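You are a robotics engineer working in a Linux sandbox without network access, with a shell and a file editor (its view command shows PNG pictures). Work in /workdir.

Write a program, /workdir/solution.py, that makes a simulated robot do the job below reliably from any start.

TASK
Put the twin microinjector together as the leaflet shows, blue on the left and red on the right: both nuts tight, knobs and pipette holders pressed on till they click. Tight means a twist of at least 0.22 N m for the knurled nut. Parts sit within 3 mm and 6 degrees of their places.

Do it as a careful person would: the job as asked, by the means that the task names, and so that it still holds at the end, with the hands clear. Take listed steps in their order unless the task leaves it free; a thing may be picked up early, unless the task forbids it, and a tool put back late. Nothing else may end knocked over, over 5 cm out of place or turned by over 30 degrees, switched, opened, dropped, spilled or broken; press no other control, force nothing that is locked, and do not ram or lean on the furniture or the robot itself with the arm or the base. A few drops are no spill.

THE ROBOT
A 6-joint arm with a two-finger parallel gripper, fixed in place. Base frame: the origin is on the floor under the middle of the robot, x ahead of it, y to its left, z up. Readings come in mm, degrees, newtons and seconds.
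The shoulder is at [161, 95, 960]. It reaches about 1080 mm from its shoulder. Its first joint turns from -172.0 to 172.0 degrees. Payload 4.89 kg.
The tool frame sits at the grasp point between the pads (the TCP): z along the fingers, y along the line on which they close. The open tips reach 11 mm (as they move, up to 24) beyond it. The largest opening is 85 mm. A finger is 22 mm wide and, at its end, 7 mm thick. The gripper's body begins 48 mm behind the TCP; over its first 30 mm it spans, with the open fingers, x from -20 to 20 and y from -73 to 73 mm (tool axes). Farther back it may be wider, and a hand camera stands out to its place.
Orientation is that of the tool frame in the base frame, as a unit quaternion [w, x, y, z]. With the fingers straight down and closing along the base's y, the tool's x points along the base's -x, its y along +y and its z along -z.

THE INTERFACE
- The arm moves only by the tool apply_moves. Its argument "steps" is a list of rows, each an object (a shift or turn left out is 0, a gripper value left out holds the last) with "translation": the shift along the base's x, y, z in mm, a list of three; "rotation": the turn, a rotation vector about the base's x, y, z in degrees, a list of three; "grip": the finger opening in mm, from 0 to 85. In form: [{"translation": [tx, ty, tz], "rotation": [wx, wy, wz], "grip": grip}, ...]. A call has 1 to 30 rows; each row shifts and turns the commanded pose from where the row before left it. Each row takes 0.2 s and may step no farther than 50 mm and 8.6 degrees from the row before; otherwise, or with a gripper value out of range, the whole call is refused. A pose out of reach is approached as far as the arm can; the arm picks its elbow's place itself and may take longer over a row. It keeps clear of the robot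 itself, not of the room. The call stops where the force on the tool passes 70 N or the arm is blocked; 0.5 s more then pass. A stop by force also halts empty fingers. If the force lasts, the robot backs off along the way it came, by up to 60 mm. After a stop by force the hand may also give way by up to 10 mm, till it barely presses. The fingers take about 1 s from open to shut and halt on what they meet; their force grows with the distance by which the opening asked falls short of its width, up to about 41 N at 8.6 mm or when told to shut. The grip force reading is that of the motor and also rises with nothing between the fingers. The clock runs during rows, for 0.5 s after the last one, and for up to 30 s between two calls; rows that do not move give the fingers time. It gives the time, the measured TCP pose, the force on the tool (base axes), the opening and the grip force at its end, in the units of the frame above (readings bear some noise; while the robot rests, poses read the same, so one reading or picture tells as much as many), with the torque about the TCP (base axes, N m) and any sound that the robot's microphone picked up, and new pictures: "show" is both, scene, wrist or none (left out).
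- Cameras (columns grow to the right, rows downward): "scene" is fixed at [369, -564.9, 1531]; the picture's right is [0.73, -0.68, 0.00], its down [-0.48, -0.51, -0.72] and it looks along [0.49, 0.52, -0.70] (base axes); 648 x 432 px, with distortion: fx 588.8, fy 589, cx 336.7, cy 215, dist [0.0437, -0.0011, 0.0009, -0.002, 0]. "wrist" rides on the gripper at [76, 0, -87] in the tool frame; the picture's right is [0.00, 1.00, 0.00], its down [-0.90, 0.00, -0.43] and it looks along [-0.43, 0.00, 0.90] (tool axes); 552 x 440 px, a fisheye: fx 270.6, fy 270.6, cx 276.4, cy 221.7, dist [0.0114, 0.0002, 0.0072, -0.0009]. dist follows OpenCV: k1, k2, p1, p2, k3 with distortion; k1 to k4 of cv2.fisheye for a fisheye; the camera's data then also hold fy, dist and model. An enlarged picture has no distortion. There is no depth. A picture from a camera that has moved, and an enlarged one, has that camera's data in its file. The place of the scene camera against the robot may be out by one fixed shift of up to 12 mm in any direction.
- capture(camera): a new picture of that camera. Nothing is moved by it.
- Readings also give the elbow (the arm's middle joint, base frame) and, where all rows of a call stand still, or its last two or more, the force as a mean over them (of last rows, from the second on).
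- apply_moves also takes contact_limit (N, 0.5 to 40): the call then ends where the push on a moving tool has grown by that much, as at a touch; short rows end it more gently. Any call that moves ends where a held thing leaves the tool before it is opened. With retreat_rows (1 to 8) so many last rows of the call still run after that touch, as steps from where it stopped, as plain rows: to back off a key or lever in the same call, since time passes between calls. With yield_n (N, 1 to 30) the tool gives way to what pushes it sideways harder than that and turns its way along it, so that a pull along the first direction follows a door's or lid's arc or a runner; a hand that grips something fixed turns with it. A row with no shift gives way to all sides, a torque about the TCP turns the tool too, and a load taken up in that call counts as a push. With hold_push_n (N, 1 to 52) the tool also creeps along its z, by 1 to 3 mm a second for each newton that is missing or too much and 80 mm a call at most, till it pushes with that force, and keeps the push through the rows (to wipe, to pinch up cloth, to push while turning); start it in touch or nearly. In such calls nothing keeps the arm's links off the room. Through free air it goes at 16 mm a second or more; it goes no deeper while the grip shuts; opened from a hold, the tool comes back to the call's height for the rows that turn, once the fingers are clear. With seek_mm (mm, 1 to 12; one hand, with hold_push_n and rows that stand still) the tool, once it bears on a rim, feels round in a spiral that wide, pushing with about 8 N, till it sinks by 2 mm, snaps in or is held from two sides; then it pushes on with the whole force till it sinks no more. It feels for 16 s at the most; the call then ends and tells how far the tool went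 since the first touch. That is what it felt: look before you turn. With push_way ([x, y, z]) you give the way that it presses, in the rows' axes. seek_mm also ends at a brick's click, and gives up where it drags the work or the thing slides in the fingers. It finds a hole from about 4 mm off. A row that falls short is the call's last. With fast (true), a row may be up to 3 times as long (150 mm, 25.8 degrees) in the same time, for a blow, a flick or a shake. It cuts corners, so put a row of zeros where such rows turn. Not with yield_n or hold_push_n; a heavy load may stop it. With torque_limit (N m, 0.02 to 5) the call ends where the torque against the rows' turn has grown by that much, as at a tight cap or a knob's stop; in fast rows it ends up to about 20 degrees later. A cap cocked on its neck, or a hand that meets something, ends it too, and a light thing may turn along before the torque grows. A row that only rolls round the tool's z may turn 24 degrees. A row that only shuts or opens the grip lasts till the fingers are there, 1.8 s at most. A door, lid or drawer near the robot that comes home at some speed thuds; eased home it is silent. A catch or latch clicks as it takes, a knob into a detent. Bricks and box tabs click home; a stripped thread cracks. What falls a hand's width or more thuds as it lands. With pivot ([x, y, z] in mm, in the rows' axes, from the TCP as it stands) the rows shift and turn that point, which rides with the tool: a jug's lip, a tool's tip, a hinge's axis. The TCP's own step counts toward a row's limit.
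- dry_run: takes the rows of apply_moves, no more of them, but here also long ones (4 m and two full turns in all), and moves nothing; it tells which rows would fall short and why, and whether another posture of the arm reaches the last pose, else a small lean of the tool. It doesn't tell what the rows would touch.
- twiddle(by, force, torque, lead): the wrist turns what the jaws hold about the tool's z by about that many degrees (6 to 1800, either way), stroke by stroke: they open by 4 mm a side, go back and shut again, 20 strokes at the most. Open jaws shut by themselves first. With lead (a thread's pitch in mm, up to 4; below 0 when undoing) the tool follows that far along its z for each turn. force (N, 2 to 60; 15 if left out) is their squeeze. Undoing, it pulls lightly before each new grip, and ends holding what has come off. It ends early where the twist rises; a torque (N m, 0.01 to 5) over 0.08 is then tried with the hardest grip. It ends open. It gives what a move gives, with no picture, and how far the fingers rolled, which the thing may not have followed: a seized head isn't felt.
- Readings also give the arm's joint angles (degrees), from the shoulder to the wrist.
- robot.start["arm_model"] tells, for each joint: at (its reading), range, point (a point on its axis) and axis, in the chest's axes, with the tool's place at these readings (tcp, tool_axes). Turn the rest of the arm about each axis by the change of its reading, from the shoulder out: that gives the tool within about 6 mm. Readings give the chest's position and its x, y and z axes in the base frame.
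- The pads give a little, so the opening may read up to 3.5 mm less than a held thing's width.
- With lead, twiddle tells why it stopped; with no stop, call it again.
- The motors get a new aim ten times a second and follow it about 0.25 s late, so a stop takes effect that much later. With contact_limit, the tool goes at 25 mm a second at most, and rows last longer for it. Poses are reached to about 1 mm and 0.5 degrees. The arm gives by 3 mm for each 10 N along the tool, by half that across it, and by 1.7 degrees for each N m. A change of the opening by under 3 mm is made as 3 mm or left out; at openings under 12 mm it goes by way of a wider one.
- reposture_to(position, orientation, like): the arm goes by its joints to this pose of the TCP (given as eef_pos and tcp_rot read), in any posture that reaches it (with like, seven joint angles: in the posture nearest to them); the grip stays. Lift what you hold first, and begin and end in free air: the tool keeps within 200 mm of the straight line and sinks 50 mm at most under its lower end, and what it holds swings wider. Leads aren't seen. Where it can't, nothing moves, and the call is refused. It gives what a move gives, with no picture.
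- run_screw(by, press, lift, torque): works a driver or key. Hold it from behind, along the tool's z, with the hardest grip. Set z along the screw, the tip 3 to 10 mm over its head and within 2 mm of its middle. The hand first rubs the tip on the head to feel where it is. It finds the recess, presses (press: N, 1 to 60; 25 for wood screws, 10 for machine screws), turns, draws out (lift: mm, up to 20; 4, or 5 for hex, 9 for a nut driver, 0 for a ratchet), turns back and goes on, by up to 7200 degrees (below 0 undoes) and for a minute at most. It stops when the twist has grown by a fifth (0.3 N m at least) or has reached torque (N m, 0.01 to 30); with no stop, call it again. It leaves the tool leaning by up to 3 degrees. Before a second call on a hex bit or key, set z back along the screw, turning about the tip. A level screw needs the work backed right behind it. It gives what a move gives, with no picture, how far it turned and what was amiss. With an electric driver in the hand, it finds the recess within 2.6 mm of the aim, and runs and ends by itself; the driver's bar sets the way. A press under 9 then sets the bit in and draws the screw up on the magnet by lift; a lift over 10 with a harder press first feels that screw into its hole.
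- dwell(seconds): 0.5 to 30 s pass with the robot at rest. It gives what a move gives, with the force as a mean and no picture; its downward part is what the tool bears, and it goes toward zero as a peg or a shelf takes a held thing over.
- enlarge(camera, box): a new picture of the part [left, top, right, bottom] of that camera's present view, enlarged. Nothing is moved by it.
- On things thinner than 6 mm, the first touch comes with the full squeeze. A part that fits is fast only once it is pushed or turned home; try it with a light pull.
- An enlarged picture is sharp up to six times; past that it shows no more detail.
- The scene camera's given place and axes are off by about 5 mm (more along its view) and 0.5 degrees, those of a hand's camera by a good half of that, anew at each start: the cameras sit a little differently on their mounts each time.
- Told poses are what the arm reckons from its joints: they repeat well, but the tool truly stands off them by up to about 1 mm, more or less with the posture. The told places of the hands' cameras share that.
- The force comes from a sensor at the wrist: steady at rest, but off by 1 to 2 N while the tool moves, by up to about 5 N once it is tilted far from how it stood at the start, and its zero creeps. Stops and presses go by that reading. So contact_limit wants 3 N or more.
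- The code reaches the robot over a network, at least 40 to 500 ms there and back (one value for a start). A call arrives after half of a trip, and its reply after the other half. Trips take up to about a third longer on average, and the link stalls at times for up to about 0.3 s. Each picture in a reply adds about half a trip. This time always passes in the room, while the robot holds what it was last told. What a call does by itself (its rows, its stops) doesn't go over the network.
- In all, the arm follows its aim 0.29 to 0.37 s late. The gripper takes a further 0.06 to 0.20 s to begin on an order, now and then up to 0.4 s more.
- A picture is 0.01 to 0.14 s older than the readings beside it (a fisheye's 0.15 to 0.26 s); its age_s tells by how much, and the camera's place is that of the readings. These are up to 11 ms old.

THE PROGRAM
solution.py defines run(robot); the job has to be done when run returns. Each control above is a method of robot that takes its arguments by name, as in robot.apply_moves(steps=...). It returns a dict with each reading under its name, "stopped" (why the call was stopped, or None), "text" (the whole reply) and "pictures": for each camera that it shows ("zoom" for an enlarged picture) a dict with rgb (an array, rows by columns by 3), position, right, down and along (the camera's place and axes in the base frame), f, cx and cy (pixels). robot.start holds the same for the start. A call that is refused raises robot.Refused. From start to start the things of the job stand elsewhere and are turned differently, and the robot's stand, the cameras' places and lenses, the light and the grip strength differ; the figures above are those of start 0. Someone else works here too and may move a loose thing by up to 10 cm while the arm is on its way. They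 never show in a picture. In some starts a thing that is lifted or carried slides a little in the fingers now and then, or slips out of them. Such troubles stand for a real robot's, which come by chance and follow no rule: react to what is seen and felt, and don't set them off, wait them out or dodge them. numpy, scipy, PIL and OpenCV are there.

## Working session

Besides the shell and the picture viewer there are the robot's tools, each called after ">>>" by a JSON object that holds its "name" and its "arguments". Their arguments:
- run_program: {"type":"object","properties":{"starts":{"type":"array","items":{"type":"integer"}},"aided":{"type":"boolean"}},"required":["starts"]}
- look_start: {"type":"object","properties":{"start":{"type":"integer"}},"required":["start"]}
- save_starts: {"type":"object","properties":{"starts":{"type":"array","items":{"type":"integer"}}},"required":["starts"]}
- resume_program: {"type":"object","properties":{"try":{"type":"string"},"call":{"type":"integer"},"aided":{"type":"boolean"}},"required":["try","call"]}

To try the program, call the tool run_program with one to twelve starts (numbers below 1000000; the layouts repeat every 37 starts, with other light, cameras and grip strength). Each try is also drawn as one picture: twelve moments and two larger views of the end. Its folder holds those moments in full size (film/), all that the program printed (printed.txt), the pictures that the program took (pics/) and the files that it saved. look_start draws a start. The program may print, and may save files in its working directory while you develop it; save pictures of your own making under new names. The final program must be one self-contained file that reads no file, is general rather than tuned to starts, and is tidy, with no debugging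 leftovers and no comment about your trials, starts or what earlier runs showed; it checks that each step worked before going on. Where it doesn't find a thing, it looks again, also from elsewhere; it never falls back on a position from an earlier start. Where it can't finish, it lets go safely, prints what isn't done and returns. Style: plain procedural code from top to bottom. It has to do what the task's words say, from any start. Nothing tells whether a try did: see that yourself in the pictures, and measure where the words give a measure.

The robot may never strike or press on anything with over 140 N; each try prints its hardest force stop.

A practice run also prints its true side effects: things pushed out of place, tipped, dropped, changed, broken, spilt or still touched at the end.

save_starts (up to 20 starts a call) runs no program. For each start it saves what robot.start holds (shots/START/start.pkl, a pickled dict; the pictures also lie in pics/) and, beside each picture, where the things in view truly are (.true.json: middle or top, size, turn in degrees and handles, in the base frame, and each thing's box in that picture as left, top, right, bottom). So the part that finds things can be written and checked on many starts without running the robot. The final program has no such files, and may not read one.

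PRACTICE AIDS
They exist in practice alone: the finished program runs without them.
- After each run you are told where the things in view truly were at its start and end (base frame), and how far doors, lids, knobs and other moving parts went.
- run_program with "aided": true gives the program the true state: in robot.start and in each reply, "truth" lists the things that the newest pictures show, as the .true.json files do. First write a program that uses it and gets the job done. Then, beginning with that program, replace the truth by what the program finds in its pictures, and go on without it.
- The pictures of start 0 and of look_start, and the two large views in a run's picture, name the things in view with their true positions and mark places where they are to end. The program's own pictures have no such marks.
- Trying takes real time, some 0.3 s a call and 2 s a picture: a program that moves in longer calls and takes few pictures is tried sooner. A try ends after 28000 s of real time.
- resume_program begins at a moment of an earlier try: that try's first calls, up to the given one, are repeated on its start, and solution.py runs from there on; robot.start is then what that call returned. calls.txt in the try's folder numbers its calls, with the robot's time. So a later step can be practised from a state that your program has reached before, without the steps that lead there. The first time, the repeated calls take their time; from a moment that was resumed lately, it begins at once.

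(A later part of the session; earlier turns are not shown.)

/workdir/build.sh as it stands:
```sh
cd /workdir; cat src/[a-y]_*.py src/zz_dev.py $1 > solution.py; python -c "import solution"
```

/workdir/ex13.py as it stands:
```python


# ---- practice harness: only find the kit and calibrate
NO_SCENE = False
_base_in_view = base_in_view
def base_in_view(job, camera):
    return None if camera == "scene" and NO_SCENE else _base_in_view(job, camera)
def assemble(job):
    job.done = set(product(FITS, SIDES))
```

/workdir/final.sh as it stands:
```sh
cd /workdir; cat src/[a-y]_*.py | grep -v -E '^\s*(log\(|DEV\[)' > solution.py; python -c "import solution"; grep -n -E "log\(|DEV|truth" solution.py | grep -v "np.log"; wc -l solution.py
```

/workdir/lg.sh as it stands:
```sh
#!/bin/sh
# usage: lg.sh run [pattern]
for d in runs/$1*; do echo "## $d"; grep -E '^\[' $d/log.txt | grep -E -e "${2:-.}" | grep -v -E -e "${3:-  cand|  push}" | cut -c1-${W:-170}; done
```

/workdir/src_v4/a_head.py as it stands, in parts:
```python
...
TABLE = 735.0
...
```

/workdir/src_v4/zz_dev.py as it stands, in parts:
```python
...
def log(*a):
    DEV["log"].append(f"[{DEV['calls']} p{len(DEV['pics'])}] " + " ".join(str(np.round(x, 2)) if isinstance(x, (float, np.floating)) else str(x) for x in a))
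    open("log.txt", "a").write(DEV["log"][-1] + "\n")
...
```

>>> {"name": "run_program", "arguments": {"starts": [35,109,9,22,7,111], "aided": true}}

```text
start 35: the program ran to its end; ended at 27 s after 18 calls; force stops 0; side effects: none; picture: runs/038_start35/film.png
truly, at the start (base frame, mm): seal ring middle [315.0, 732.0, 747.0], turned -80.0 degrees; injector barrel middle [617.0, 661.0, 774.0], turned 153.0 degrees; blue piston middle [428.0, 580.0, 766.0], turned -161.0 degrees; seal ring middle [636.0, 379.0, 746.0], turned -52.0 degrees; injector barrel middle [802.0, 385.0, 774.0], turned -67.0 degrees; red piston middle [688.0, 347.0, 774.0], turned 160.0 degrees; knurled nut middle [231.0, 820.0, 756.0], turned 8.0 degrees; blue knob middle [447.0, 836.0, 752.0], turned -48.0 degrees; blue pipette holder middle [389.0, 933.0, 793.0], turned -45.0 degrees; knurled nut middle [664.0, 626.0, 756.0], turned 37.0 degrees; red knob middle [837.0, 447.0, 752.0], turned 134.0 degrees; red pipette holder middle [760.0, 520.0, 793.0], turned -45.0 degrees; injector base middle [516.0, 615.0, 771.0], turned -45.0 degrees; injector kit board middle [569.0, 668.0, 761.0], turned -45.0 degrees
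truly, at the end (base frame, mm): seal ring middle [315.0, 732.0, 747.0], turned -80.0 degrees; injector barrel middle [617.0, 661.0, 774.0], turned 153.0 degrees; blue piston middle [428.0, 580.0, 766.0], turned -161.0 degrees; seal ring middle [636.0, 379.0, 746.0], turned -52.0 degrees; injector barrel middle [802.0, 385.0, 774.0], turned -67.0 degrees; red piston middle [688.0, 347.0, 774.0], turned 160.0 degrees; knurled nut middle [231.0, 820.0, 756.0], turned 8.0 degrees; blue knob middle [447.0, 836.0, 752.0], turned -48.0 degrees; blue pipette holder middle [389.0, 933.0, 793.0], turned -45.0 degrees; knurled nut middle [664.0, 626.0, 756.0], turned 37.0 degrees; red knob middle [837.0, 447.0, 752.0], turned 134.0 degrees; red pipette holder middle [760.0, 520.0, 793.0], turned -45.0 degrees; injector base middle [516.0, 615.0, 771.0], turned -45.0 degrees; injector kit board middle [569.0, 668.0, 761.0], turned -45.0 degrees
The injector is assembled.

start 109: the program ran to its end; ended at 24 s after 18 calls; force stops 0; side effects: none; picture: runs/038_start109/film.png
truly, at the start (base frame, mm): seal ring middle [314.0, 732.0, 747.0], turned -80.0 degrees; injector barrel middle [617.0, 661.0, 774.0], turned 153.0 degrees; blue piston middle [428.0, 580.0, 766.0], turned -161.0 degrees; seal ring middle [635.0, 379.0, 746.0], turned -52.0 degrees; injector barrel middle [802.0, 385.0, 774.0], turned -67.0 degrees; red piston middle [688.0, 347.0, 774.0], turned 160.0 degrees; knurled nut middle [231.0, 820.0, 756.0], turned 8.0 degrees; blue knob middle [447.0, 836.0, 752.0], turned -48.0 degrees; blue pipette holder middle [389.0, 934.0, 793.0], turned -45.0 degrees; knurled nut middle [664.0, 626.0, 756.0], turned 37.0 degrees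; red knob middle [837.0, 447.0, 752.0], turned 134.0 degrees; red pipette holder middle [760.0, 520.0, 793.0], turned -45.0 degrees; label feeder middle [-301.0, 485.0, 772.0], turned 45.0 degrees
truly, at the end (base frame, mm): seal ring middle [314.0, 732.0, 747.0], turned -80.0 degrees; injector barrel middle [617.0, 661.0, 774.0], turned 153.0 degrees; blue piston middle [428.0, 580.0, 766.0], turned -161.0 degrees; seal ring middle [635.0, 379.0, 746.0], turned -52.0 degrees; injector barrel middle [802.0, 385.0, 774.0], turned -67.0 degrees; red piston middle [688.0, 347.0, 774.0], turned 160.0 degrees; knurled nut middle [231.0, 820.0, 756.0], turned 8.0 degrees; blue knob middle [447.0, 836.0, 752.0], turned -48.0 degrees; blue pipette holder middle [389.0, 934.0, 793.0], turned -45.0 degrees; knurled nut middle [664.0, 626.0, 756.0], turned 37.0 degrees; red knob middle [837.0, 447.0, 752.0], turned 134.0 degrees; red pipette holder middle [760.0, 520.0, 793.0], turned -45.0 degrees; injector base middle [516.0, 615.0, 771.0], turned -45.0 degrees; injector kit board middle [569.0, 668.0, 761.0], turned -45.0 degrees
The injector is assembled.

start 9: the program ran to its end; ended at 29 s after 18 calls; force stops 0; side effects: none; picture: runs/038_start9/film.png
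truly, at the start (base frame, mm): seal ring middle [657.0, -287.0, 746.0], turned -17.0 degrees; injector barrel middle [977.0, -304.0, 774.0], turned -150.0 degrees; blue piston middle [750.0, -440.0, 774.0], turned 68.0 degrees; seal ring middle [400.0, -788.0, 739.0], turned -92.0 degrees; injector barrel middle [557.0, -712.0, 774.0], turned 72.0 degrees; red piston middle [578.0, -636.0, 774.0], turned -147.0 degrees; knurled nut middle [844.0, -313.0, 756.0], turned 147.0 degrees; blue knob middle [895.0, -464.0, 752.0], turned 146.0 degrees; blue pipette holder middle [933.0, -318.0, 793.0], turned -135.0 degrees; knurled nut middle [630.0, -587.0, 756.0], turned 31.0 degrees; red knob middle [472.0, -733.0, 752.0], turned -99.0 degrees; red pipette holder middle [520.0, -689.0, 793.0], turned -135.0 degrees
truly, at the end (base frame, mm): seal ring middle [657.0, -287.0, 746.0], turned -17.0 degrees; injector barrel middle [977.0, -304.0, 774.0], turned -150.0 degrees; blue piston middle [750.0, -440.0, 774.0], turned 68.0 degrees; seal ring middle [400.0, -788.0, 739.0], turned -92.0 degrees; injector barrel middle [557.0, -712.0, 774.0], turned 72.0 degrees; red piston middle [578.0, -636.0, 774.0], turned -147.0 degrees; knurled nut middle [844.0, -313.0, 756.0], turned 147.0 degrees; blue knob middle [895.0, -464.0, 752.0], turned 146.0 degrees; blue pipette holder middle [933.0, -318.0, 793.0], turned -135.0 degrees; knurled nut middle [630.0, -587.0, 756.0], turned 31.0 degrees; red knob middle [472.0, -733.0, 752.0], turned -99.0 degrees; red pipette holder middle [520.0, -689.0, 793.0], turned -135.0 degrees; injector base middle [615.0, -445.0, 771.0], turned -135.0 degrees; injector kit board middle [668.0, -498.0, 761.0], turned -135.0 degrees
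The injector is assembled.

start 22: the program ran to its end; ended at 24 s after 18 calls; force stops 0; side effects: none; picture: runs/038_start22/film.png
truly, at the start (base frame, mm): seal ring middle [761.0, 190.0, 747.0], turned 44.0 degrees; injector barrel middle [932.0, 175.0, 774.0], turned -35.0 degrees; blue piston middle [886.0, 40.0, 774.0], turned -70.0 degrees; seal ring middle [741.0, -193.0, 747.0], turned 17.0 degrees; injector barrel middle [952.0, -161.0, 774.0], turned 10.0 degrees; red piston middle [727.0, -259.0, 774.0], turned 36.0 degrees; knurled nut middle [774.0, 291.0, 756.0], turned 63.0 degrees; blue knob middle [942.0, 266.0, 752.0], turned 18.0 degrees; blue pipette holder middle [935.0, 335.0, 793.0], turned -90.0 degrees; knurled nut middle [910.0, -101.0, 756.0], turned 22.0 degrees; red knob middle [844.0, -350.0, 752.0], turned 83.0 degrees; red pipette holder middle [905.0, -220.0, 793.0], turned -90.0 degrees
truly, at the end (base frame, mm): seal ring middle [761.0, 190.0, 747.0], turned 44.0 degrees; injector barrel middle [932.0, 175.0, 774.0], turned -35.0 degrees; blue piston middle [886.0, 40.0, 774.0], turned -70.0 degrees; seal ring middle [741.0, -193.0, 747.0], turned 17.0 degrees; injector barrel middle [952.0, -161.0, 774.0], turned 10.0 degrees; red piston middle [727.0, -259.0, 774.0], turned 36.0 degrees; knurled nut middle [774.0, 291.0, 756.0], turned 63.0 degrees; blue knob middle [942.0, 266.0, 752.0], turned 18.0 degrees; blue pipette holder middle [935.0, 335.0, 793.0], turned -90.0 degrees; knurled nut middle [910.0, -101.0, 756.0], turned 22.0 degrees; red knob middle [844.0, -350.0, 752.0], turned 83.0 degrees; red pipette holder middle [905.0, -220.0, 793.0], turned -90.0 degrees; injector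 base middle [800.0, 20.0, 771.0], turned -90.0 degrees; injector kit board middle [875.0, 20.0, 761.0], turned -90.0 degrees
The injector is assembled.

start 7: the program ran to its end; ended at 22 s after 18 calls; force stops 0; side effects: none; picture: runs/038_start7/film.png
truly, at the start (base frame, mm): seal ring middle [869.0, 22.0, 747.0], turned 92.0 degrees; injector barrel middle [776.0, 252.0, 774.0], turned -23.0 degrees; blue piston middle [963.0, 272.0, 774.0], turned -136.0 degrees; seal ring middle [933.0, -37.0, 747.0], turned -148.0 degrees; injector barrel middle [859.0, 96.0, 774.0], turned -46.0 degrees; red piston middle [935.0, -180.0, 774.0], turned 55.0 degrees; knurled nut middle [760.0, 359.0, 754.0], turned -114.0 degrees; blue knob middle [843.0, 198.0, 752.0], turned 77.0 degrees; blue pipette holder middle [885.0, 285.0, 793.0], turned -90.0 degrees; knurled nut middle [806.0, -166.0, 756.0], turned -175.0 degrees; red knob middle [815.0, -420.0, 749.0], turned -24.0 degrees; red pipette holder middle [855.0, -270.0, 793.0], turned -90.0 degrees; label feeder middle [80.0, 456.0, 772.0], turned 0.0 degrees
truly, at the end (base frame, mm): seal ring middle [869.0, 22.0, 747.0], turned 92.0 degrees; injector barrel middle [776.0, 252.0, 774.0], turned -23.0 degrees; blue piston middle [963.0, 272.0, 774.0], turned -136.0 degrees; seal ring middle [933.0, -37.0, 747.0], turned -148.0 degrees; injector barrel middle [859.0, 96.0, 774.0], turned -46.0 degrees; red piston middle [935.0, -180.0, 774.0], turned 55.0 degrees; knurled nut middle [760.0, 359.0, 754.0], turned -114.0 degrees; blue knob middle [843.0, 198.0, 752.0], turned 77.0 degrees; blue pipette holder middle [885.0, 285.0, 793.0], turned -90.0 degrees; knurled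 nut middle [806.0, -166.0, 756.0], turned -175.0 degrees; red knob middle [815.0, -420.0, 749.0], turned -24.0 degrees; red pipette holder middle [855.0, -270.0, 793.0], turned -90.0 degrees; injector base middle [750.0, -30.0, 771.0], turned -90.0 degrees; injector kit board middle [825.0, -30.0, 761.0], turned -90.0 degrees
The injector is assembled.

start 111: the program ran to its end; ended at 21 s after 18 calls; force stops 0; side effects: none; picture: runs/038_start111/film.png
truly, at the start (base frame, mm): seal ring middle [749.0, 277.0, 747.0], turned 5.0 degrees; injector barrel middle [811.0, 99.0, 774.0], turned 72.0 degrees; blue piston middle [936.0, 335.0, 774.0], turned -32.0 degrees; seal ring middle [921.0, -80.0, 747.0], turned 125.0 degrees; injector barrel middle [997.0, 67.0, 774.0], turned 151.0 degrees; red piston middle [793.0, -337.0, 774.0], turned -111.0 degrees; knurled nut middle [780.0, 185.0, 756.0], turned -101.0 degrees; blue knob middle [971.0, 138.0, 752.0], turned -125.0 degrees; blue pipette holder middle [935.0, 285.0, 793.0], turned -90.0 degrees; knurled nut middle [895.0, -195.0, 756.0], turned -90.0 degrees; red knob middle [959.0, -331.0, 752.0], turned -43.0 degrees; red pipette holder middle [905.0, -270.0, 793.0], turned -90.0 degrees
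truly, at the end (base frame, mm): seal ring middle [749.0, 277.0, 747.0], turned 5.0 degrees; injector barrel middle [811.0, 99.0, 774.0], turned 72.0 degrees; blue piston middle [936.0, 335.0, 774.0], turned -32.0 degrees; seal ring middle [921.0, -80.0, 747.0], turned 125.0 degrees; injector barrel middle [997.0, 67.0, 774.0], turned 151.0 degrees; red piston middle [793.0, -337.0, 774.0], turned -111.0 degrees; knurled nut middle [780.0, 185.0, 756.0], turned -101.0 degrees; blue knob middle [971.0, 138.0, 752.0], turned -125.0 degrees; blue pipette holder middle [935.0, 285.0, 793.0], turned -90.0 degrees; knurled nut middle [895.0, -195.0, 756.0], turned -90.0 degrees; red knob middle [959.0, -331.0, 752.0], turned -43.0 degrees; red pipette holder middle [905.0, -270.0, 793.0], turned -90.0 degrees; injector base middle [800.0, -30.0, 771.0], turned -90.0 degrees; injector kit board middle [875.0, -30.0, 761.0], turned -90.0 degrees
The injector is assembled.
```

```bash
cd /workdir && ./lg.sh $(ls runs | tail -1 | cut -c1-4) "glimpse|cal|STOP"
```

```text
## runs/038_start109
[2 p2] glimpse scene 0.6 [518.79 622.27  45.7  740.68]
[5 p4] glimpse wrist 0.76 [514.43 617.93  44.57 733.58]
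[17 p10] cal [515.35 615.44  44.91 735.  ] [-0.15 -0.03 -0.73  0.07 -0.24 -0.39]
## runs/038_start111
[2 p2] glimpse scene 0.71 [829.84 -26.42   0.46 737.47]
[5 p4] glimpse wrist 0.76 [804.2  -26.4    0.19 737.54]
[17 p10] cal [800.21 -30.54  -0.1  735.15] [-1.39 -3.24  1.73  0.21 -0.4   0.12]
## runs/038_start22
[2 p2] glimpse scene 0.74 [794.87  19.12   0.27 751.2 ]
[5 p4] glimpse wrist 0.76 [803.12  15.48   0.31 738.3 ]
[17 p10] cal [800.38  19.91   0.08 735.09] [ 2.81 -2.36  2.25  0.21  0.23  0.03]
## runs/038_start35
[2 p2] glimpse scene 0.58 [522.04 616.82  44.97 735.4 ]
[5 p4] glimpse wrist 0.76 [514.62 615.53  44.98 738.07]
[17 p10] cal [516.3  615.31  45.03 735.11] [-1.19  0.41  3.54  0.06 -0.07 -0.13]
## runs/038_start7
[2 p2] glimpse scene 0.75 [764.13 -45.76   0.14 741.91]
[5 p4] glimpse wrist 0.75 [747.98 -33.02  -0.12 738.02]
[17 p10] cal [750.66 -29.62  -0.14 735.15] [1.63 1.64 4.05 0.11 0.29 0.03]
## runs/038_start9
[2 p2] glimpse scene 0.71 [ 613.7  -452.56  -45.27  729.94]
[5 p4] glimpse wrist 0.75 [ 617.31 -446.5   -44.92  731.93]
[17 p10] cal [ 615.54 -445.23  -45.    735.02] [ 1.64 -0.86 -2.63  0.05 -0.23  0.06]
```

```bash
cd /workdir && sed -i 's/^NO_SCENE = False/NO_SCENE = True/; s/    return None if camera == "scene" and NO_SCENE else _base_in_view(job, camera)/    SKIP["n"] += 1\n    return None if camera == "scene" and NO_SCENE or SKIP["n"] <= SKIP["first"] else _base_in_view(job, camera)/' ex13.py && cat >> ex13.py <<'E'
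SKIP = dict(n=0, first=0)
_locate = locate_kit
def locate_kit(job):
    global base_in_view
    keep, found = base_in_view, []
    def probe(job, camera):
        if camera == "wrist":
            found.append(_base_in_view(job, camera)); log("glimpse pan", len(found), found[-1] is not None, job.p)
    base_in_view = probe
    try:
        _locate(job)
    except Trouble:
        pass
    base_in_view = keep
    return np.r_[[k for k in found if k is not None][0][:3], TABLE]
E
sh build.sh ex13.py
```

```text
(no output)
```

>>> {"name": "run_program", "arguments": {"starts": [9,7,88], "aided": true}}

```text
start 9: the program ran to its end; ended at 57 s after 31 calls; force stops 0; side effects: none; picture: runs/039_start9/film.png
truly, at the start (base frame, mm): seal ring middle [657.0, -287.0, 746.0], turned -17.0 degrees; injector barrel middle [977.0, -304.0, 774.0], turned -150.0 degrees; blue piston middle [750.0, -440.0, 774.0], turned 68.0 degrees; seal ring middle [400.0, -788.0, 739.0], turned -92.0 degrees; injector barrel middle [557.0, -712.0, 774.0], turned 72.0 degrees; red piston middle [578.0, -636.0, 774.0], turned -147.0 degrees; knurled nut middle [844.0, -313.0, 756.0], turned 147.0 degrees; blue knob middle [895.0, -464.0, 752.0], turned 146.0 degrees; blue pipette holder middle [933.0, -318.0, 793.0], turned -135.0 degrees; knurled nut middle [630.0, -587.0, 756.0], turned 31.0 degrees; red knob middle [472.0, -733.0, 752.0], turned -99.0 degrees; red pipette holder middle [520.0, -689.0, 793.0], turned -135.0 degrees
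truly, at the end (base frame, mm): seal ring middle [657.0, -287.0, 746.0], turned -17.0 degrees; injector barrel middle [977.0, -304.0, 774.0], turned -150.0 degrees; blue piston middle [750.0, -440.0, 774.0], turned 68.0 degrees; seal ring middle [400.0, -788.0, 739.0], turned -92.0 degrees; injector barrel middle [557.0, -712.0, 774.0], turned 72.0 degrees; red piston middle [578.0, -636.0, 774.0], turned -147.0 degrees; knurled nut middle [844.0, -313.0, 756.0], turned 147.0 degrees; blue knob middle [895.0, -464.0, 752.0], turned 146.0 degrees; blue pipette holder middle [933.0, -318.0, 793.0], turned -135.0 degrees; knurled nut middle [630.0, -587.0, 756.0], turned 31.0 degrees; red knob middle [472.0, -733.0, 752.0], turned -99.0 degrees; red pipette holder middle [520.0, -689.0, 793.0], turned -135.0 degrees; injector base middle [615.0, -445.0, 771.0], turned -135.0 degrees; injector kit board middle [668.0, -498.0, 761.0], turned -135.0 degrees
The injector is assembled.

start 7: the program ran to its end; ended at 42 s after 29 calls; force stops 0; side effects: none; picture: runs/039_start7/film.png
truly, at the start (base frame, mm): seal ring middle [869.0, 22.0, 747.0], turned 92.0 degrees; injector barrel middle [776.0, 252.0, 774.0], turned -23.0 degrees; blue piston middle [963.0, 272.0, 774.0], turned -136.0 degrees; seal ring middle [933.0, -37.0, 747.0], turned -148.0 degrees; injector barrel middle [859.0, 96.0, 774.0], turned -46.0 degrees; red piston middle [935.0, -180.0, 774.0], turned 55.0 degrees; knurled nut middle [760.0, 359.0, 754.0], turned -114.0 degrees; blue knob middle [843.0, 198.0, 752.0], turned 77.0 degrees; blue pipette holder middle [885.0, 285.0, 793.0], turned -90.0 degrees; knurled nut middle [806.0, -166.0, 756.0], turned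 -175.0 degrees; red knob middle [815.0, -420.0, 749.0], turned -24.0 degrees; red pipette holder middle [855.0, -270.0, 793.0], turned -90.0 degrees; label feeder middle [80.0, 456.0, 772.0], turned 0.0 degrees
truly, at the end (base frame, mm): seal ring middle [869.0, 22.0, 747.0], turned 92.0 degrees; injector barrel middle [776.0, 252.0, 774.0], turned -23.0 degrees; blue piston middle [963.0, 272.0, 774.0], turned -136.0 degrees; seal ring middle [933.0, -37.0, 747.0], turned -148.0 degrees; injector barrel middle [859.0, 96.0, 774.0], turned -46.0 degrees; red piston middle [935.0, -180.0, 774.0], turned 55.0 degrees; knurled nut middle [760.0, 359.0, 754.0], turned -114.0 degrees; blue knob middle [843.0, 198.0, 752.0], turned 77.0 degrees; blue pipette holder middle [885.0, 285.0, 793.0], turned -90.0 degrees; knurled nut middle [806.0, -166.0, 756.0], turned -175.0 degrees; red knob middle [815.0, -420.0, 749.0], turned -24.0 degrees; red pipette holder middle [855.0, -270.0, 793.0], turned -90.0 degrees; injector base middle [750.0, -30.0, 771.0], turned -90.0 degrees; injector kit board middle [825.0, -30.0, 761.0], turned -90.0 degrees
The injector is assembled.

start 88: the program ran to its end; ended at 61 s after 34 calls; force stops 0; side effects: none; picture: runs/039_start88/film.png
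truly, at the start (base frame, mm): seal ring middle [488.0, -452.0, 745.0], turned 152.0 degrees; injector barrel middle [946.0, -421.0, 774.0], turned 43.0 degrees; blue piston middle [743.0, -371.0, 774.0], turned 142.0 degrees; seal ring middle [409.0, -598.0, 747.0], turned -162.0 degrees; injector barrel middle [493.0, -808.0, 774.0], turned 145.0 degrees; red piston middle [723.0, -583.0, 774.0], turned 40.0 degrees; knurled nut middle [900.0, -181.0, 754.0], turned -172.0 degrees; blue knob middle [830.0, -369.0, 752.0], turned -148.0 degrees; blue pipette holder middle [933.0, -318.0, 793.0], turned -135.0 degrees; knurled nut middle [662.0, -566.0, 756.0], turned -19.0 degrees; red knob middle [457.0, -659.0, 752.0], turned 113.0 degrees; red pipette holder middle [520.0, -689.0, 793.0], turned -135.0 degrees; injector base middle [615.0, -445.0, 771.0], turned -135.0 degrees
truly, at the end (base frame, mm): seal ring middle [488.0, -452.0, 745.0], turned 152.0 degrees; injector barrel middle [946.0, -421.0, 774.0], turned 43.0 degrees; blue piston middle [743.0, -371.0, 774.0], turned 142.0 degrees; seal ring middle [409.0, -598.0, 747.0], turned -162.0 degrees; injector barrel middle [493.0, -808.0, 774.0], turned 145.0 degrees; red piston middle [723.0, -583.0, 774.0], turned 40.0 degrees; knurled nut middle [900.0, -181.0, 754.0], turned -172.0 degrees; blue knob middle [830.0, -369.0, 752.0], turned -148.0 degrees; blue pipette holder middle [933.0, -318.0, 793.0], turned -135.0 degrees; knurled nut middle [662.0, -566.0, 756.0], turned -19.0 degrees; red knob middle [457.0, -659.0, 752.0], turned 113.0 degrees; red pipette holder middle [520.0, -689.0, 793.0], turned -135.0 degrees; injector base middle [615.0, -445.0, 771.0], turned -135.0 degrees;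 injector kit board middle [668.0, -498.0, 761.0], turned -135.0 degrees
The injector is assembled.
```

```bash
cd /workdir && ./lg.sh $(ls runs | tail -1 | cut -c1-4) "glimpse|cal|STOP"; sh final.sh
```

```text
## runs/039_start7
[1 p1] glimpse pan 1 False [ 303.3  310.3 1002.8]
[3 p2] glimpse pan 2 False [ 319.3  330.5 1109.9]
[4 p2] STOP apply_moves None s allow a turn about the tool's z of: [180.0, 0.0]
[6 p4] glimpse wrist 0.46 [751.29 -37.68  -0.04 734.32]
[6 p4] glimpse pan 3 True [ 319.1  330.7 1109.9]
[8 p5] glimpse pan 4 False [ 319.   330.6 1109.7]
[9 p5] STOP apply_moves None llow a turn about the tool's z of: [160.0, -180.0]
[11 p7] glimpse wrist 0.62 [748.41 -35.83  -0.2  736.11]
[11 p7] glimpse pan 5 True [ 319.4  330.8 1109.9]
[13 p8] glimpse pan 6 False [ 319.4  330.9 1109.8]
[16 p10] glimpse wrist 0.76 [748.17 -33.05  -0.15 737.56]
[28 p16] cal [750.74 -29.64   0.05 735.18] [ 2.12  1.36  4.23  0.05  0.26 -0.19]
## runs/039_start88
[2 p2] glimpse wrist -0.04 [ 802.46 -801.47  -43.96  697.61]
[2 p2] glimpse pan 1 False [ 413.  -268.7 1044.2]
[5 p4] glimpse wrist 0.71 [ 613.53 -446.46  -45.29  732.4 ]
[5 p4] glimpse pan 2 True [ 394.6 -254.4 1110.3]
[8 p6] glimpse wrist 0.72 [ 612.98 -446.48  -45.34  732.78]
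[8 p6] glimpse pan 3 True [ 393.7 -254.8 1110.3]
[11 p8] glimpse wrist 0.72 [ 614.75 -446.99  -45.24  732.23]
[11 p8] glimpse pan 4 True [ 393.5 -254.5 1109.9]
[14 p10] glimpse wrist 0.72 [ 613.39 -446.31  -45.55  732.47]
[14 p10] glimpse pan 5 True [ 393.6 -254.5 1110.6]
[17 p12] glimpse wrist 0.01 [ 818.29 -778.54  -45.13  698.2 ]
[18 p13] glimpse wrist 0.72 [ 614.48 -446.95  -45.33  732.38]
[18 p13] glimpse pan 6 True [ 393.6 -254.6 1110.1]
[21 p15] glimpse wrist 0.73 [ 613.68 -445.47  -45.09  733.88]
[33 p21] cal [ 614.71 -444.86  -44.97  734.95] [-0.37 -0.56 -1.01 -0.11  0.25 -0.26]
## runs/039_start9
[2 p2] glimpse wrist 0.54 [ 631.62 -438.66  -45.2   724.77]
[2 p2] glimpse pan 1 True [ 123.6 -632.7 1043.1]
[5 p4] glimpse wrist 0.55 [ 615.83 -445.39  -45.23  735.91]
[5 p4] glimpse pan 2 True [ 101.9 -417.9 1110.2]
[7 p5] glimpse pan 3 False [ 102.2 -418.2 1110.5]
[8 p5] STOP apply_moves None  allow a turn about the tool's z of: [200.0, -150.0]
[10 p7] glimpse wrist 0.49 [ 614.12 -445.28  -45.1   737.51]
[10 p7] glimpse pan 4 True [ 101.9 -418.1 1110.7]
[12 p8] glimpse pan 5 False [ 101.7 -418.1 1109.5]
[13 p8] STOP apply_moves None  allow a turn about the tool's z of: [200.0, -140.0]
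[15 p10] glimpse wrist 0.67 [ 616.43 -445.48  -45.01  735.57]
[15 p10] glimpse pan 6 True [ 101.9 -418.1 1109.1]
[18 p12] glimpse wrist 0.77 [ 617.2  -446.87  -45.16  732.65]
[30 p18] cal [ 615.68 -445.16  -44.96  735.01] [ 1.36 -0.52 -2.36  0.12 -0.14  0.05]
1392 solution.py
```

```bash
cd /workdir && sh final.sh; awk 'length>120' solution.py; cp solution.py final_v2.py; grep -n "job.gains\|balanced(" solution.py | cut -c1-140; sed -n '/^def calibrate/,/^def move_base/p;/^def base_has_moved/,/^def ground/p' solution.py
```

```text
1392 solution.py
611:def balanced(picture, gains):
621:    return balanced(reply["pictures"]["zoom"], job.gains[camera])
650:    job.gains[camera] = white_balance(picture["rgb"])
651:    view = make_view(balanced(picture, job.gains[camera]), job.mount)
def calibrate(job):
    """Find the kit, then work out its exact pose and how the hand camera sits on its mount."""
    job.kit = job.base = locate_kit(job)
    for _ in range(3):
        job.kit = job.base = find_base(job)
        sightings = sight_labels(job)
        if len(sightings) >= 3:
            break
    else:
        raise Trouble("the labels of the base cannot be measured")

    def misfit(x):
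        errors = [project(make_view(picture, x[:6]), label_corners(x[6:])) - pixels for picture, pixels in sightings]
        return np.r_[np.ravel(errors) / 2, x[:3] / 2.5, x[3:6] / 0.3, 4 * np.arctan((x[9] - TABLE) / 1.5)]

    best = least_squares(misfit, np.r_[job.mount, job.kit]).x
    job.mount, job.kit, job.base = best[:6], best[6:], best[6:]


def move_base(job, base):
def base_has_moved(job):
    """Look for the base afresh."""
    base = np.r_[find_base(job)[:3], job.kit[3]]
    moved = np.linalg.norm(label_corners(base) - label_corners(job.base), axis=1).max() > 2.5
    if moved:
        move_base(job, base)
    return moved


def ground(job, points):
```

>>> {"name": "run_program", "arguments": {"starts": [36,294,331,194,199,128], "aided": false}}

```text
start 36: the program ran to its end; ended at 977 s after 405 calls; force stops 0; side effects: none; picture: runs/040_start36/film.png
truly, at the start (base frame, mm): seal ring middle [800.0, 290.0, 747.0], turned 101.0 degrees; injector barrel middle [656.0, 306.0, 774.0], turned -104.0 degrees; blue piston middle [798.0, 100.0, 774.0], turned 31.0 degrees; seal ring middle [688.0, -308.0, 747.0], turned 54.0 degrees; injector barrel middle [833.0, -121.0, 774.0], turned 69.0 degrees; red piston middle [780.0, -349.0, 774.0], turned -29.0 degrees; knurled nut middle [769.0, 346.0, 756.0], turned 115.0 degrees; blue knob middle [789.0, 196.0, 752.0], turned -41.0 degrees; blue pipette holder middle [835.0, 285.0, 793.0], turned -90.0 degrees; knurled nut middle [817.0, -216.0, 756.0], turned -95.0 degrees; red knob middle [831.0, -405.0, 752.0], turned -15.0 degrees; red pipette holder middle [805.0, -270.0, 793.0], turned -90.0 degrees
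truly, at the end (base frame, mm): injector barrel middle [716.0, 18.0, 820.0], turned -135.0 degrees; blue piston middle [716.0, 18.0, 842.0], turned 76.0 degrees; injector barrel middle [716.0, -79.0, 820.0], turned 84.0 degrees; red piston middle [716.0, -79.0, 842.0], turned 1.0 degrees; knurled nut middle [716.0, 18.0, 784.0], turned 73.0 degrees; blue knob middle [716.0, 18.0, 872.0], turned -85.0 degrees; blue pipette holder middle [666.0, 46.0, 813.0], turned -105.0 degrees; knurled nut middle [716.0, -78.0, 784.0], turned -57.0 degrees; red knob middle [716.0, -79.0, 872.0], turned 15.0 degrees; red pipette holder middle [666.0, -106.0, 813.0], turned -75.0 degrees; injector base middle [700.0, -30.0, 771.0], turned -90.0 degrees; injector kit board middle [775.0, -30.0, 761.0], turned -90.0 degrees
The injector is assembled.

start 294: the program ran to its end; ended at 929 s after 426 calls; force stops 0; side effects: none; picture: runs/040_start294/film.png
truly, at the start (base frame, mm): seal ring middle [314.0, 732.0, 747.0], turned -80.0 degrees; injector barrel middle [617.0, 661.0, 774.0], turned 153.0 degrees; blue piston middle [428.0, 580.0, 766.0], turned -161.0 degrees; seal ring middle [635.0, 379.0, 746.0], turned -52.0 degrees; injector barrel middle [802.0, 385.0, 774.0], turned -67.0 degrees; red piston middle [688.0, 347.0, 774.0], turned 160.0 degrees; knurled nut middle [231.0, 820.0, 756.0], turned 8.0 degrees; blue knob middle [447.0, 836.0, 752.0], turned -48.0 degrees; blue pipette holder middle [389.0, 934.0, 793.0], turned -45.0 degrees; knurled nut middle [664.0, 626.0, 756.0], turned 37.0 degrees; red knob middle [837.0, 447.0, 752.0], turned 134.0 degrees; red pipette holder middle [760.0, 520.0, 793.0], turned -45.0 degrees
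truly, at the end (base frame, mm): injector barrel middle [494.0, 661.0, 820.0], turned 153.0 degrees; blue piston middle [494.0, 661.0, 842.0], turned -176.0 degrees; injector barrel middle [562.0, 593.0, 820.0], turned -52.0 degrees; red piston middle [562.0, 593.0, 842.0], turned 175.0 degrees; knurled nut middle [493.0, 661.0, 784.0], turned -29.0 degrees; blue knob middle [494.0, 661.0, 872.0], turned -94.0 degrees; blue pipette holder middle [438.0, 645.0, 813.0], turned -75.0 degrees; knurled nut middle [561.0, 593.0, 784.0], turned 26.0 degrees; red knob middle [562.0, 593.0, 872.0], turned 149.0 degrees; red pipette holder middle [546.0, 538.0, 813.0], turned -46.0 degrees; injector base middle [516.0, 616.0, 771.0], turned -45.0 degrees; injector kit board middle [569.0, 669.0, 761.0], turned -45.0 degrees
The injector is assembled.

start 331: the program ran to its end; ended at 951 s after 439 calls; force stops 0; side effects: none; picture: runs/040_start331/film.png
truly, at the start (base frame, mm): seal ring middle [315.0, 732.0, 747.0], turned -80.0 degrees; injector barrel middle [617.0, 661.0, 774.0], turned 153.0 degrees; blue piston middle [428.0, 580.0, 766.0], turned -161.0 degrees; seal ring middle [636.0, 379.0, 746.0], turned -52.0 degrees; injector barrel middle [802.0, 385.0, 774.0], turned -67.0 degrees; red piston middle [688.0, 347.0, 774.0], turned 160.0 degrees; knurled nut middle [231.0, 820.0, 756.0], turned 8.0 degrees; blue knob middle [447.0, 836.0, 752.0], turned -48.0 degrees; blue pipette holder middle [389.0, 933.0, 793.0], turned -45.0 degrees; knurled nut middle [664.0, 626.0, 756.0], turned 37.0 degrees; red knob middle [837.0, 447.0, 752.0], turned 134.0 degrees; red pipette holder middle [760.0, 520.0, 793.0], turned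 -45.0 degrees; injector base middle [516.0, 615.0, 771.0], turned -45.0 degrees
truly, at the end (base frame, mm): injector barrel middle [494.0, 661.0, 820.0], turned 153.0 degrees; blue piston middle [494.0, 661.0, 842.0], turned -176.0 degrees; injector barrel middle [562.0, 592.0, 820.0], turned -53.0 degrees; red piston middle [562.0, 592.0, 842.0], turned 175.0 degrees; knurled nut middle [494.0, 661.0, 784.0], turned -31.0 degrees; blue knob middle [494.0, 661.0, 872.0], turned -93.0 degrees; blue pipette holder middle [439.0, 645.0, 813.0], turned -75.0 degrees; knurled nut middle [562.0, 593.0, 784.0], turned 24.0 degrees; red knob middle [562.0, 592.0, 872.0], turned 149.0 degrees; red pipette holder middle [546.0, 537.0, 813.0], turned -45.0 degrees; injector base middle [516.0, 615.0, 771.0], turned -45.0 degrees; injector kit board middle [569.0, 668.0, 761.0], turned -45.0 degrees
The injector is assembled.

start 194: the program ran to its end; ended at 880 s after 414 calls; force stops 0; side effects: none; picture: runs/040_start194/film.png
truly, at the start (base frame, mm): seal ring middle [657.0, -287.0, 746.0], turned -17.0 degrees; injector barrel middle [977.0, -304.0, 774.0], turned -150.0 degrees; blue piston middle [750.0, -440.0, 774.0], turned 68.0 degrees; seal ring middle [400.0, -788.0, 739.0], turned -92.0 degrees; injector barrel middle [557.0, -712.0, 774.0], turned 72.0 degrees; red piston middle [578.0, -636.0, 774.0], turned -147.0 degrees; knurled nut middle [844.0, -313.0, 756.0], turned 147.0 degrees; blue knob middle [895.0, -464.0, 752.0], turned 146.0 degrees; blue pipette holder middle [933.0, -318.0, 793.0], turned -135.0 degrees; knurled nut middle [630.0, -587.0, 756.0], turned 31.0 degrees; red knob middle [472.0,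 -733.0, 752.0], turned -99.0 degrees; red pipette holder middle [520.0, -689.0, 793.0], turned -135.0 degrees
truly, at the end (base frame, mm): injector barrel middle [661.0, -422.0, 820.0], turned 165.0 degrees; blue piston middle [661.0, -422.0, 842.0], turned 52.0 degrees; injector barrel middle [592.0, -491.0, 820.0], turned 88.0 degrees; red piston middle [592.0, -491.0, 842.0], turned -147.0 degrees; knurled nut middle [661.0, -423.0, 784.0], turned 111.0 degrees; blue knob middle [661.0, -422.0, 872.0], turned 126.0 degrees; blue pipette holder middle [645.0, -368.0, 813.0], turned -165.0 degrees; knurled nut middle [593.0, -491.0, 784.0], turned -6.0 degrees; red knob middle [592.0, -491.0, 872.0], turned -54.0 degrees; red pipette holder middle [538.0, -475.0, 813.0], turned -120.0 degrees; injector base middle [615.0, -445.0, 771.0], turned -135.0 degrees; injector kit board middle [668.0, -498.0, 761.0], turned -135.0 degrees
The injector is assembled.

start 199: the program ran to its end; ended at 956 s after 447 calls; force stops 0; side effects: none; picture: runs/040_start199/film.png
truly, at the start (base frame, mm): seal ring middle [488.0, -452.0, 745.0], turned 152.0 degrees; injector barrel middle [946.0, -421.0, 774.0], turned 43.0 degrees; blue piston middle [743.0, -371.0, 774.0], turned 142.0 degrees; seal ring middle [409.0, -598.0, 747.0], turned -162.0 degrees; injector barrel middle [493.0, -808.0, 774.0], turned 145.0 degrees; red piston middle [723.0, -583.0, 774.0], turned 40.0 degrees; knurled nut middle [900.0, -181.0, 754.0], turned -172.0 degrees; blue knob middle [830.0, -369.0, 752.0], turned -148.0 degrees; blue pipette holder middle [933.0, -318.0, 793.0], turned -135.0 degrees; knurled nut middle [662.0, -566.0, 756.0],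 turned -19.0 degrees; red knob middle [456.0, -659.0, 752.0], turned 113.0 degrees; red pipette holder middle [520.0, -689.0, 793.0], turned -135.0 degrees
truly, at the end (base frame, mm): injector barrel middle [660.0, -423.0, 820.0], turned 29.0 degrees; blue piston middle [659.0, -423.0, 842.0], turned 128.0 degrees; injector barrel middle [592.0, -491.0, 820.0], turned 159.0 degrees; red piston middle [592.0, -491.0, 842.0], turned 39.0 degrees; knurled nut middle [660.0, -423.0, 784.0], turned 146.0 degrees; blue knob middle [659.0, -423.0, 872.0], turned 153.0 degrees; blue pipette holder middle [645.0, -368.0, 813.0], turned -166.0 degrees; knurled nut middle [592.0, -491.0, 784.0], turned -41.0 degrees; red knob middle [592.0, -491.0, 872.0], turned 157.0 degrees; red pipette holder middle [537.0, -475.0, 813.0], turned -120.0 degrees; injector base middle [615.0, -446.0, 771.0], turned -135.0 degrees; injector kit board middle [668.0, -499.0, 761.0], turned -135.0 degrees
The injector is assembled.

start 128: the program ran to its end; ended at 956 s after 456 calls; force stops 0; side effects: none; picture: runs/040_start128/film.png
truly, at the start (base frame, mm): seal ring middle [944.0, 141.0, 747.0], turned -88.0 degrees; injector barrel middle [816.0, 319.0, 774.0], turned 111.0 degrees; blue piston middle [947.0, -186.0, 774.0], turned -124.0 degrees; seal ring middle [1019.0, -251.0, 747.0], turned -101.0 degrees; injector barrel middle [986.0, 1.0, 774.0], turned -62.0 degrees; red piston middle [686.0, -294.0, 745.0], turned 103.0 degrees; knurled nut middle [736.0, 298.0, 756.0], turned 28.0 degrees; blue knob middle [869.0, 261.0, 752.0], turned 106.0 degrees; blue pipette holder middle [935.0, 285.0, 793.0], turned -90.0 degrees; knurled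 nut middle [867.0, -175.0, 756.0], turned -73.0 degrees; red knob middle [818.0, -296.0, 752.0], turned -118.0 degrees; red pipette holder middle [905.0, -270.0, 793.0], turned -90.0 degrees; injector base middle [800.0, -30.0, 771.0], turned -90.0 degrees
truly, at the end (base frame, mm): injector barrel middle [816.0, 18.0, 820.0], turned 82.0 degrees; blue piston middle [816.0, 18.0, 842.0], turned -109.0 degrees; injector barrel middle [817.0, -79.0, 820.0], turned -63.0 degrees; red piston middle [817.0, -79.0, 842.0], turned -4.0 degrees; knurled nut middle [816.0, 18.0, 784.0], turned -12.0 degrees; blue knob middle [816.0, 18.0, 872.0], turned 90.0 degrees; blue pipette holder middle [767.0, 46.0, 813.0], turned -105.0 degrees; knurled nut middle [816.0, -78.0, 784.0], turned -78.0 degrees; red knob middle [817.0, -79.0, 872.0], turned -102.0 degrees; red pipette holder middle [766.0, -106.0, 813.0], turned -76.0 degrees; injector base middle [800.0, -30.0, 771.0], turned -90.0 degrees; injector kit board middle [875.0, -30.0, 761.0], turned -90.0 degrees
The injector is assembled.
```

```bash
cd /workdir && cmp solution.py final_v2.py && echo same && wc -l solution.py
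```

```text
same
1392 solution.py
```

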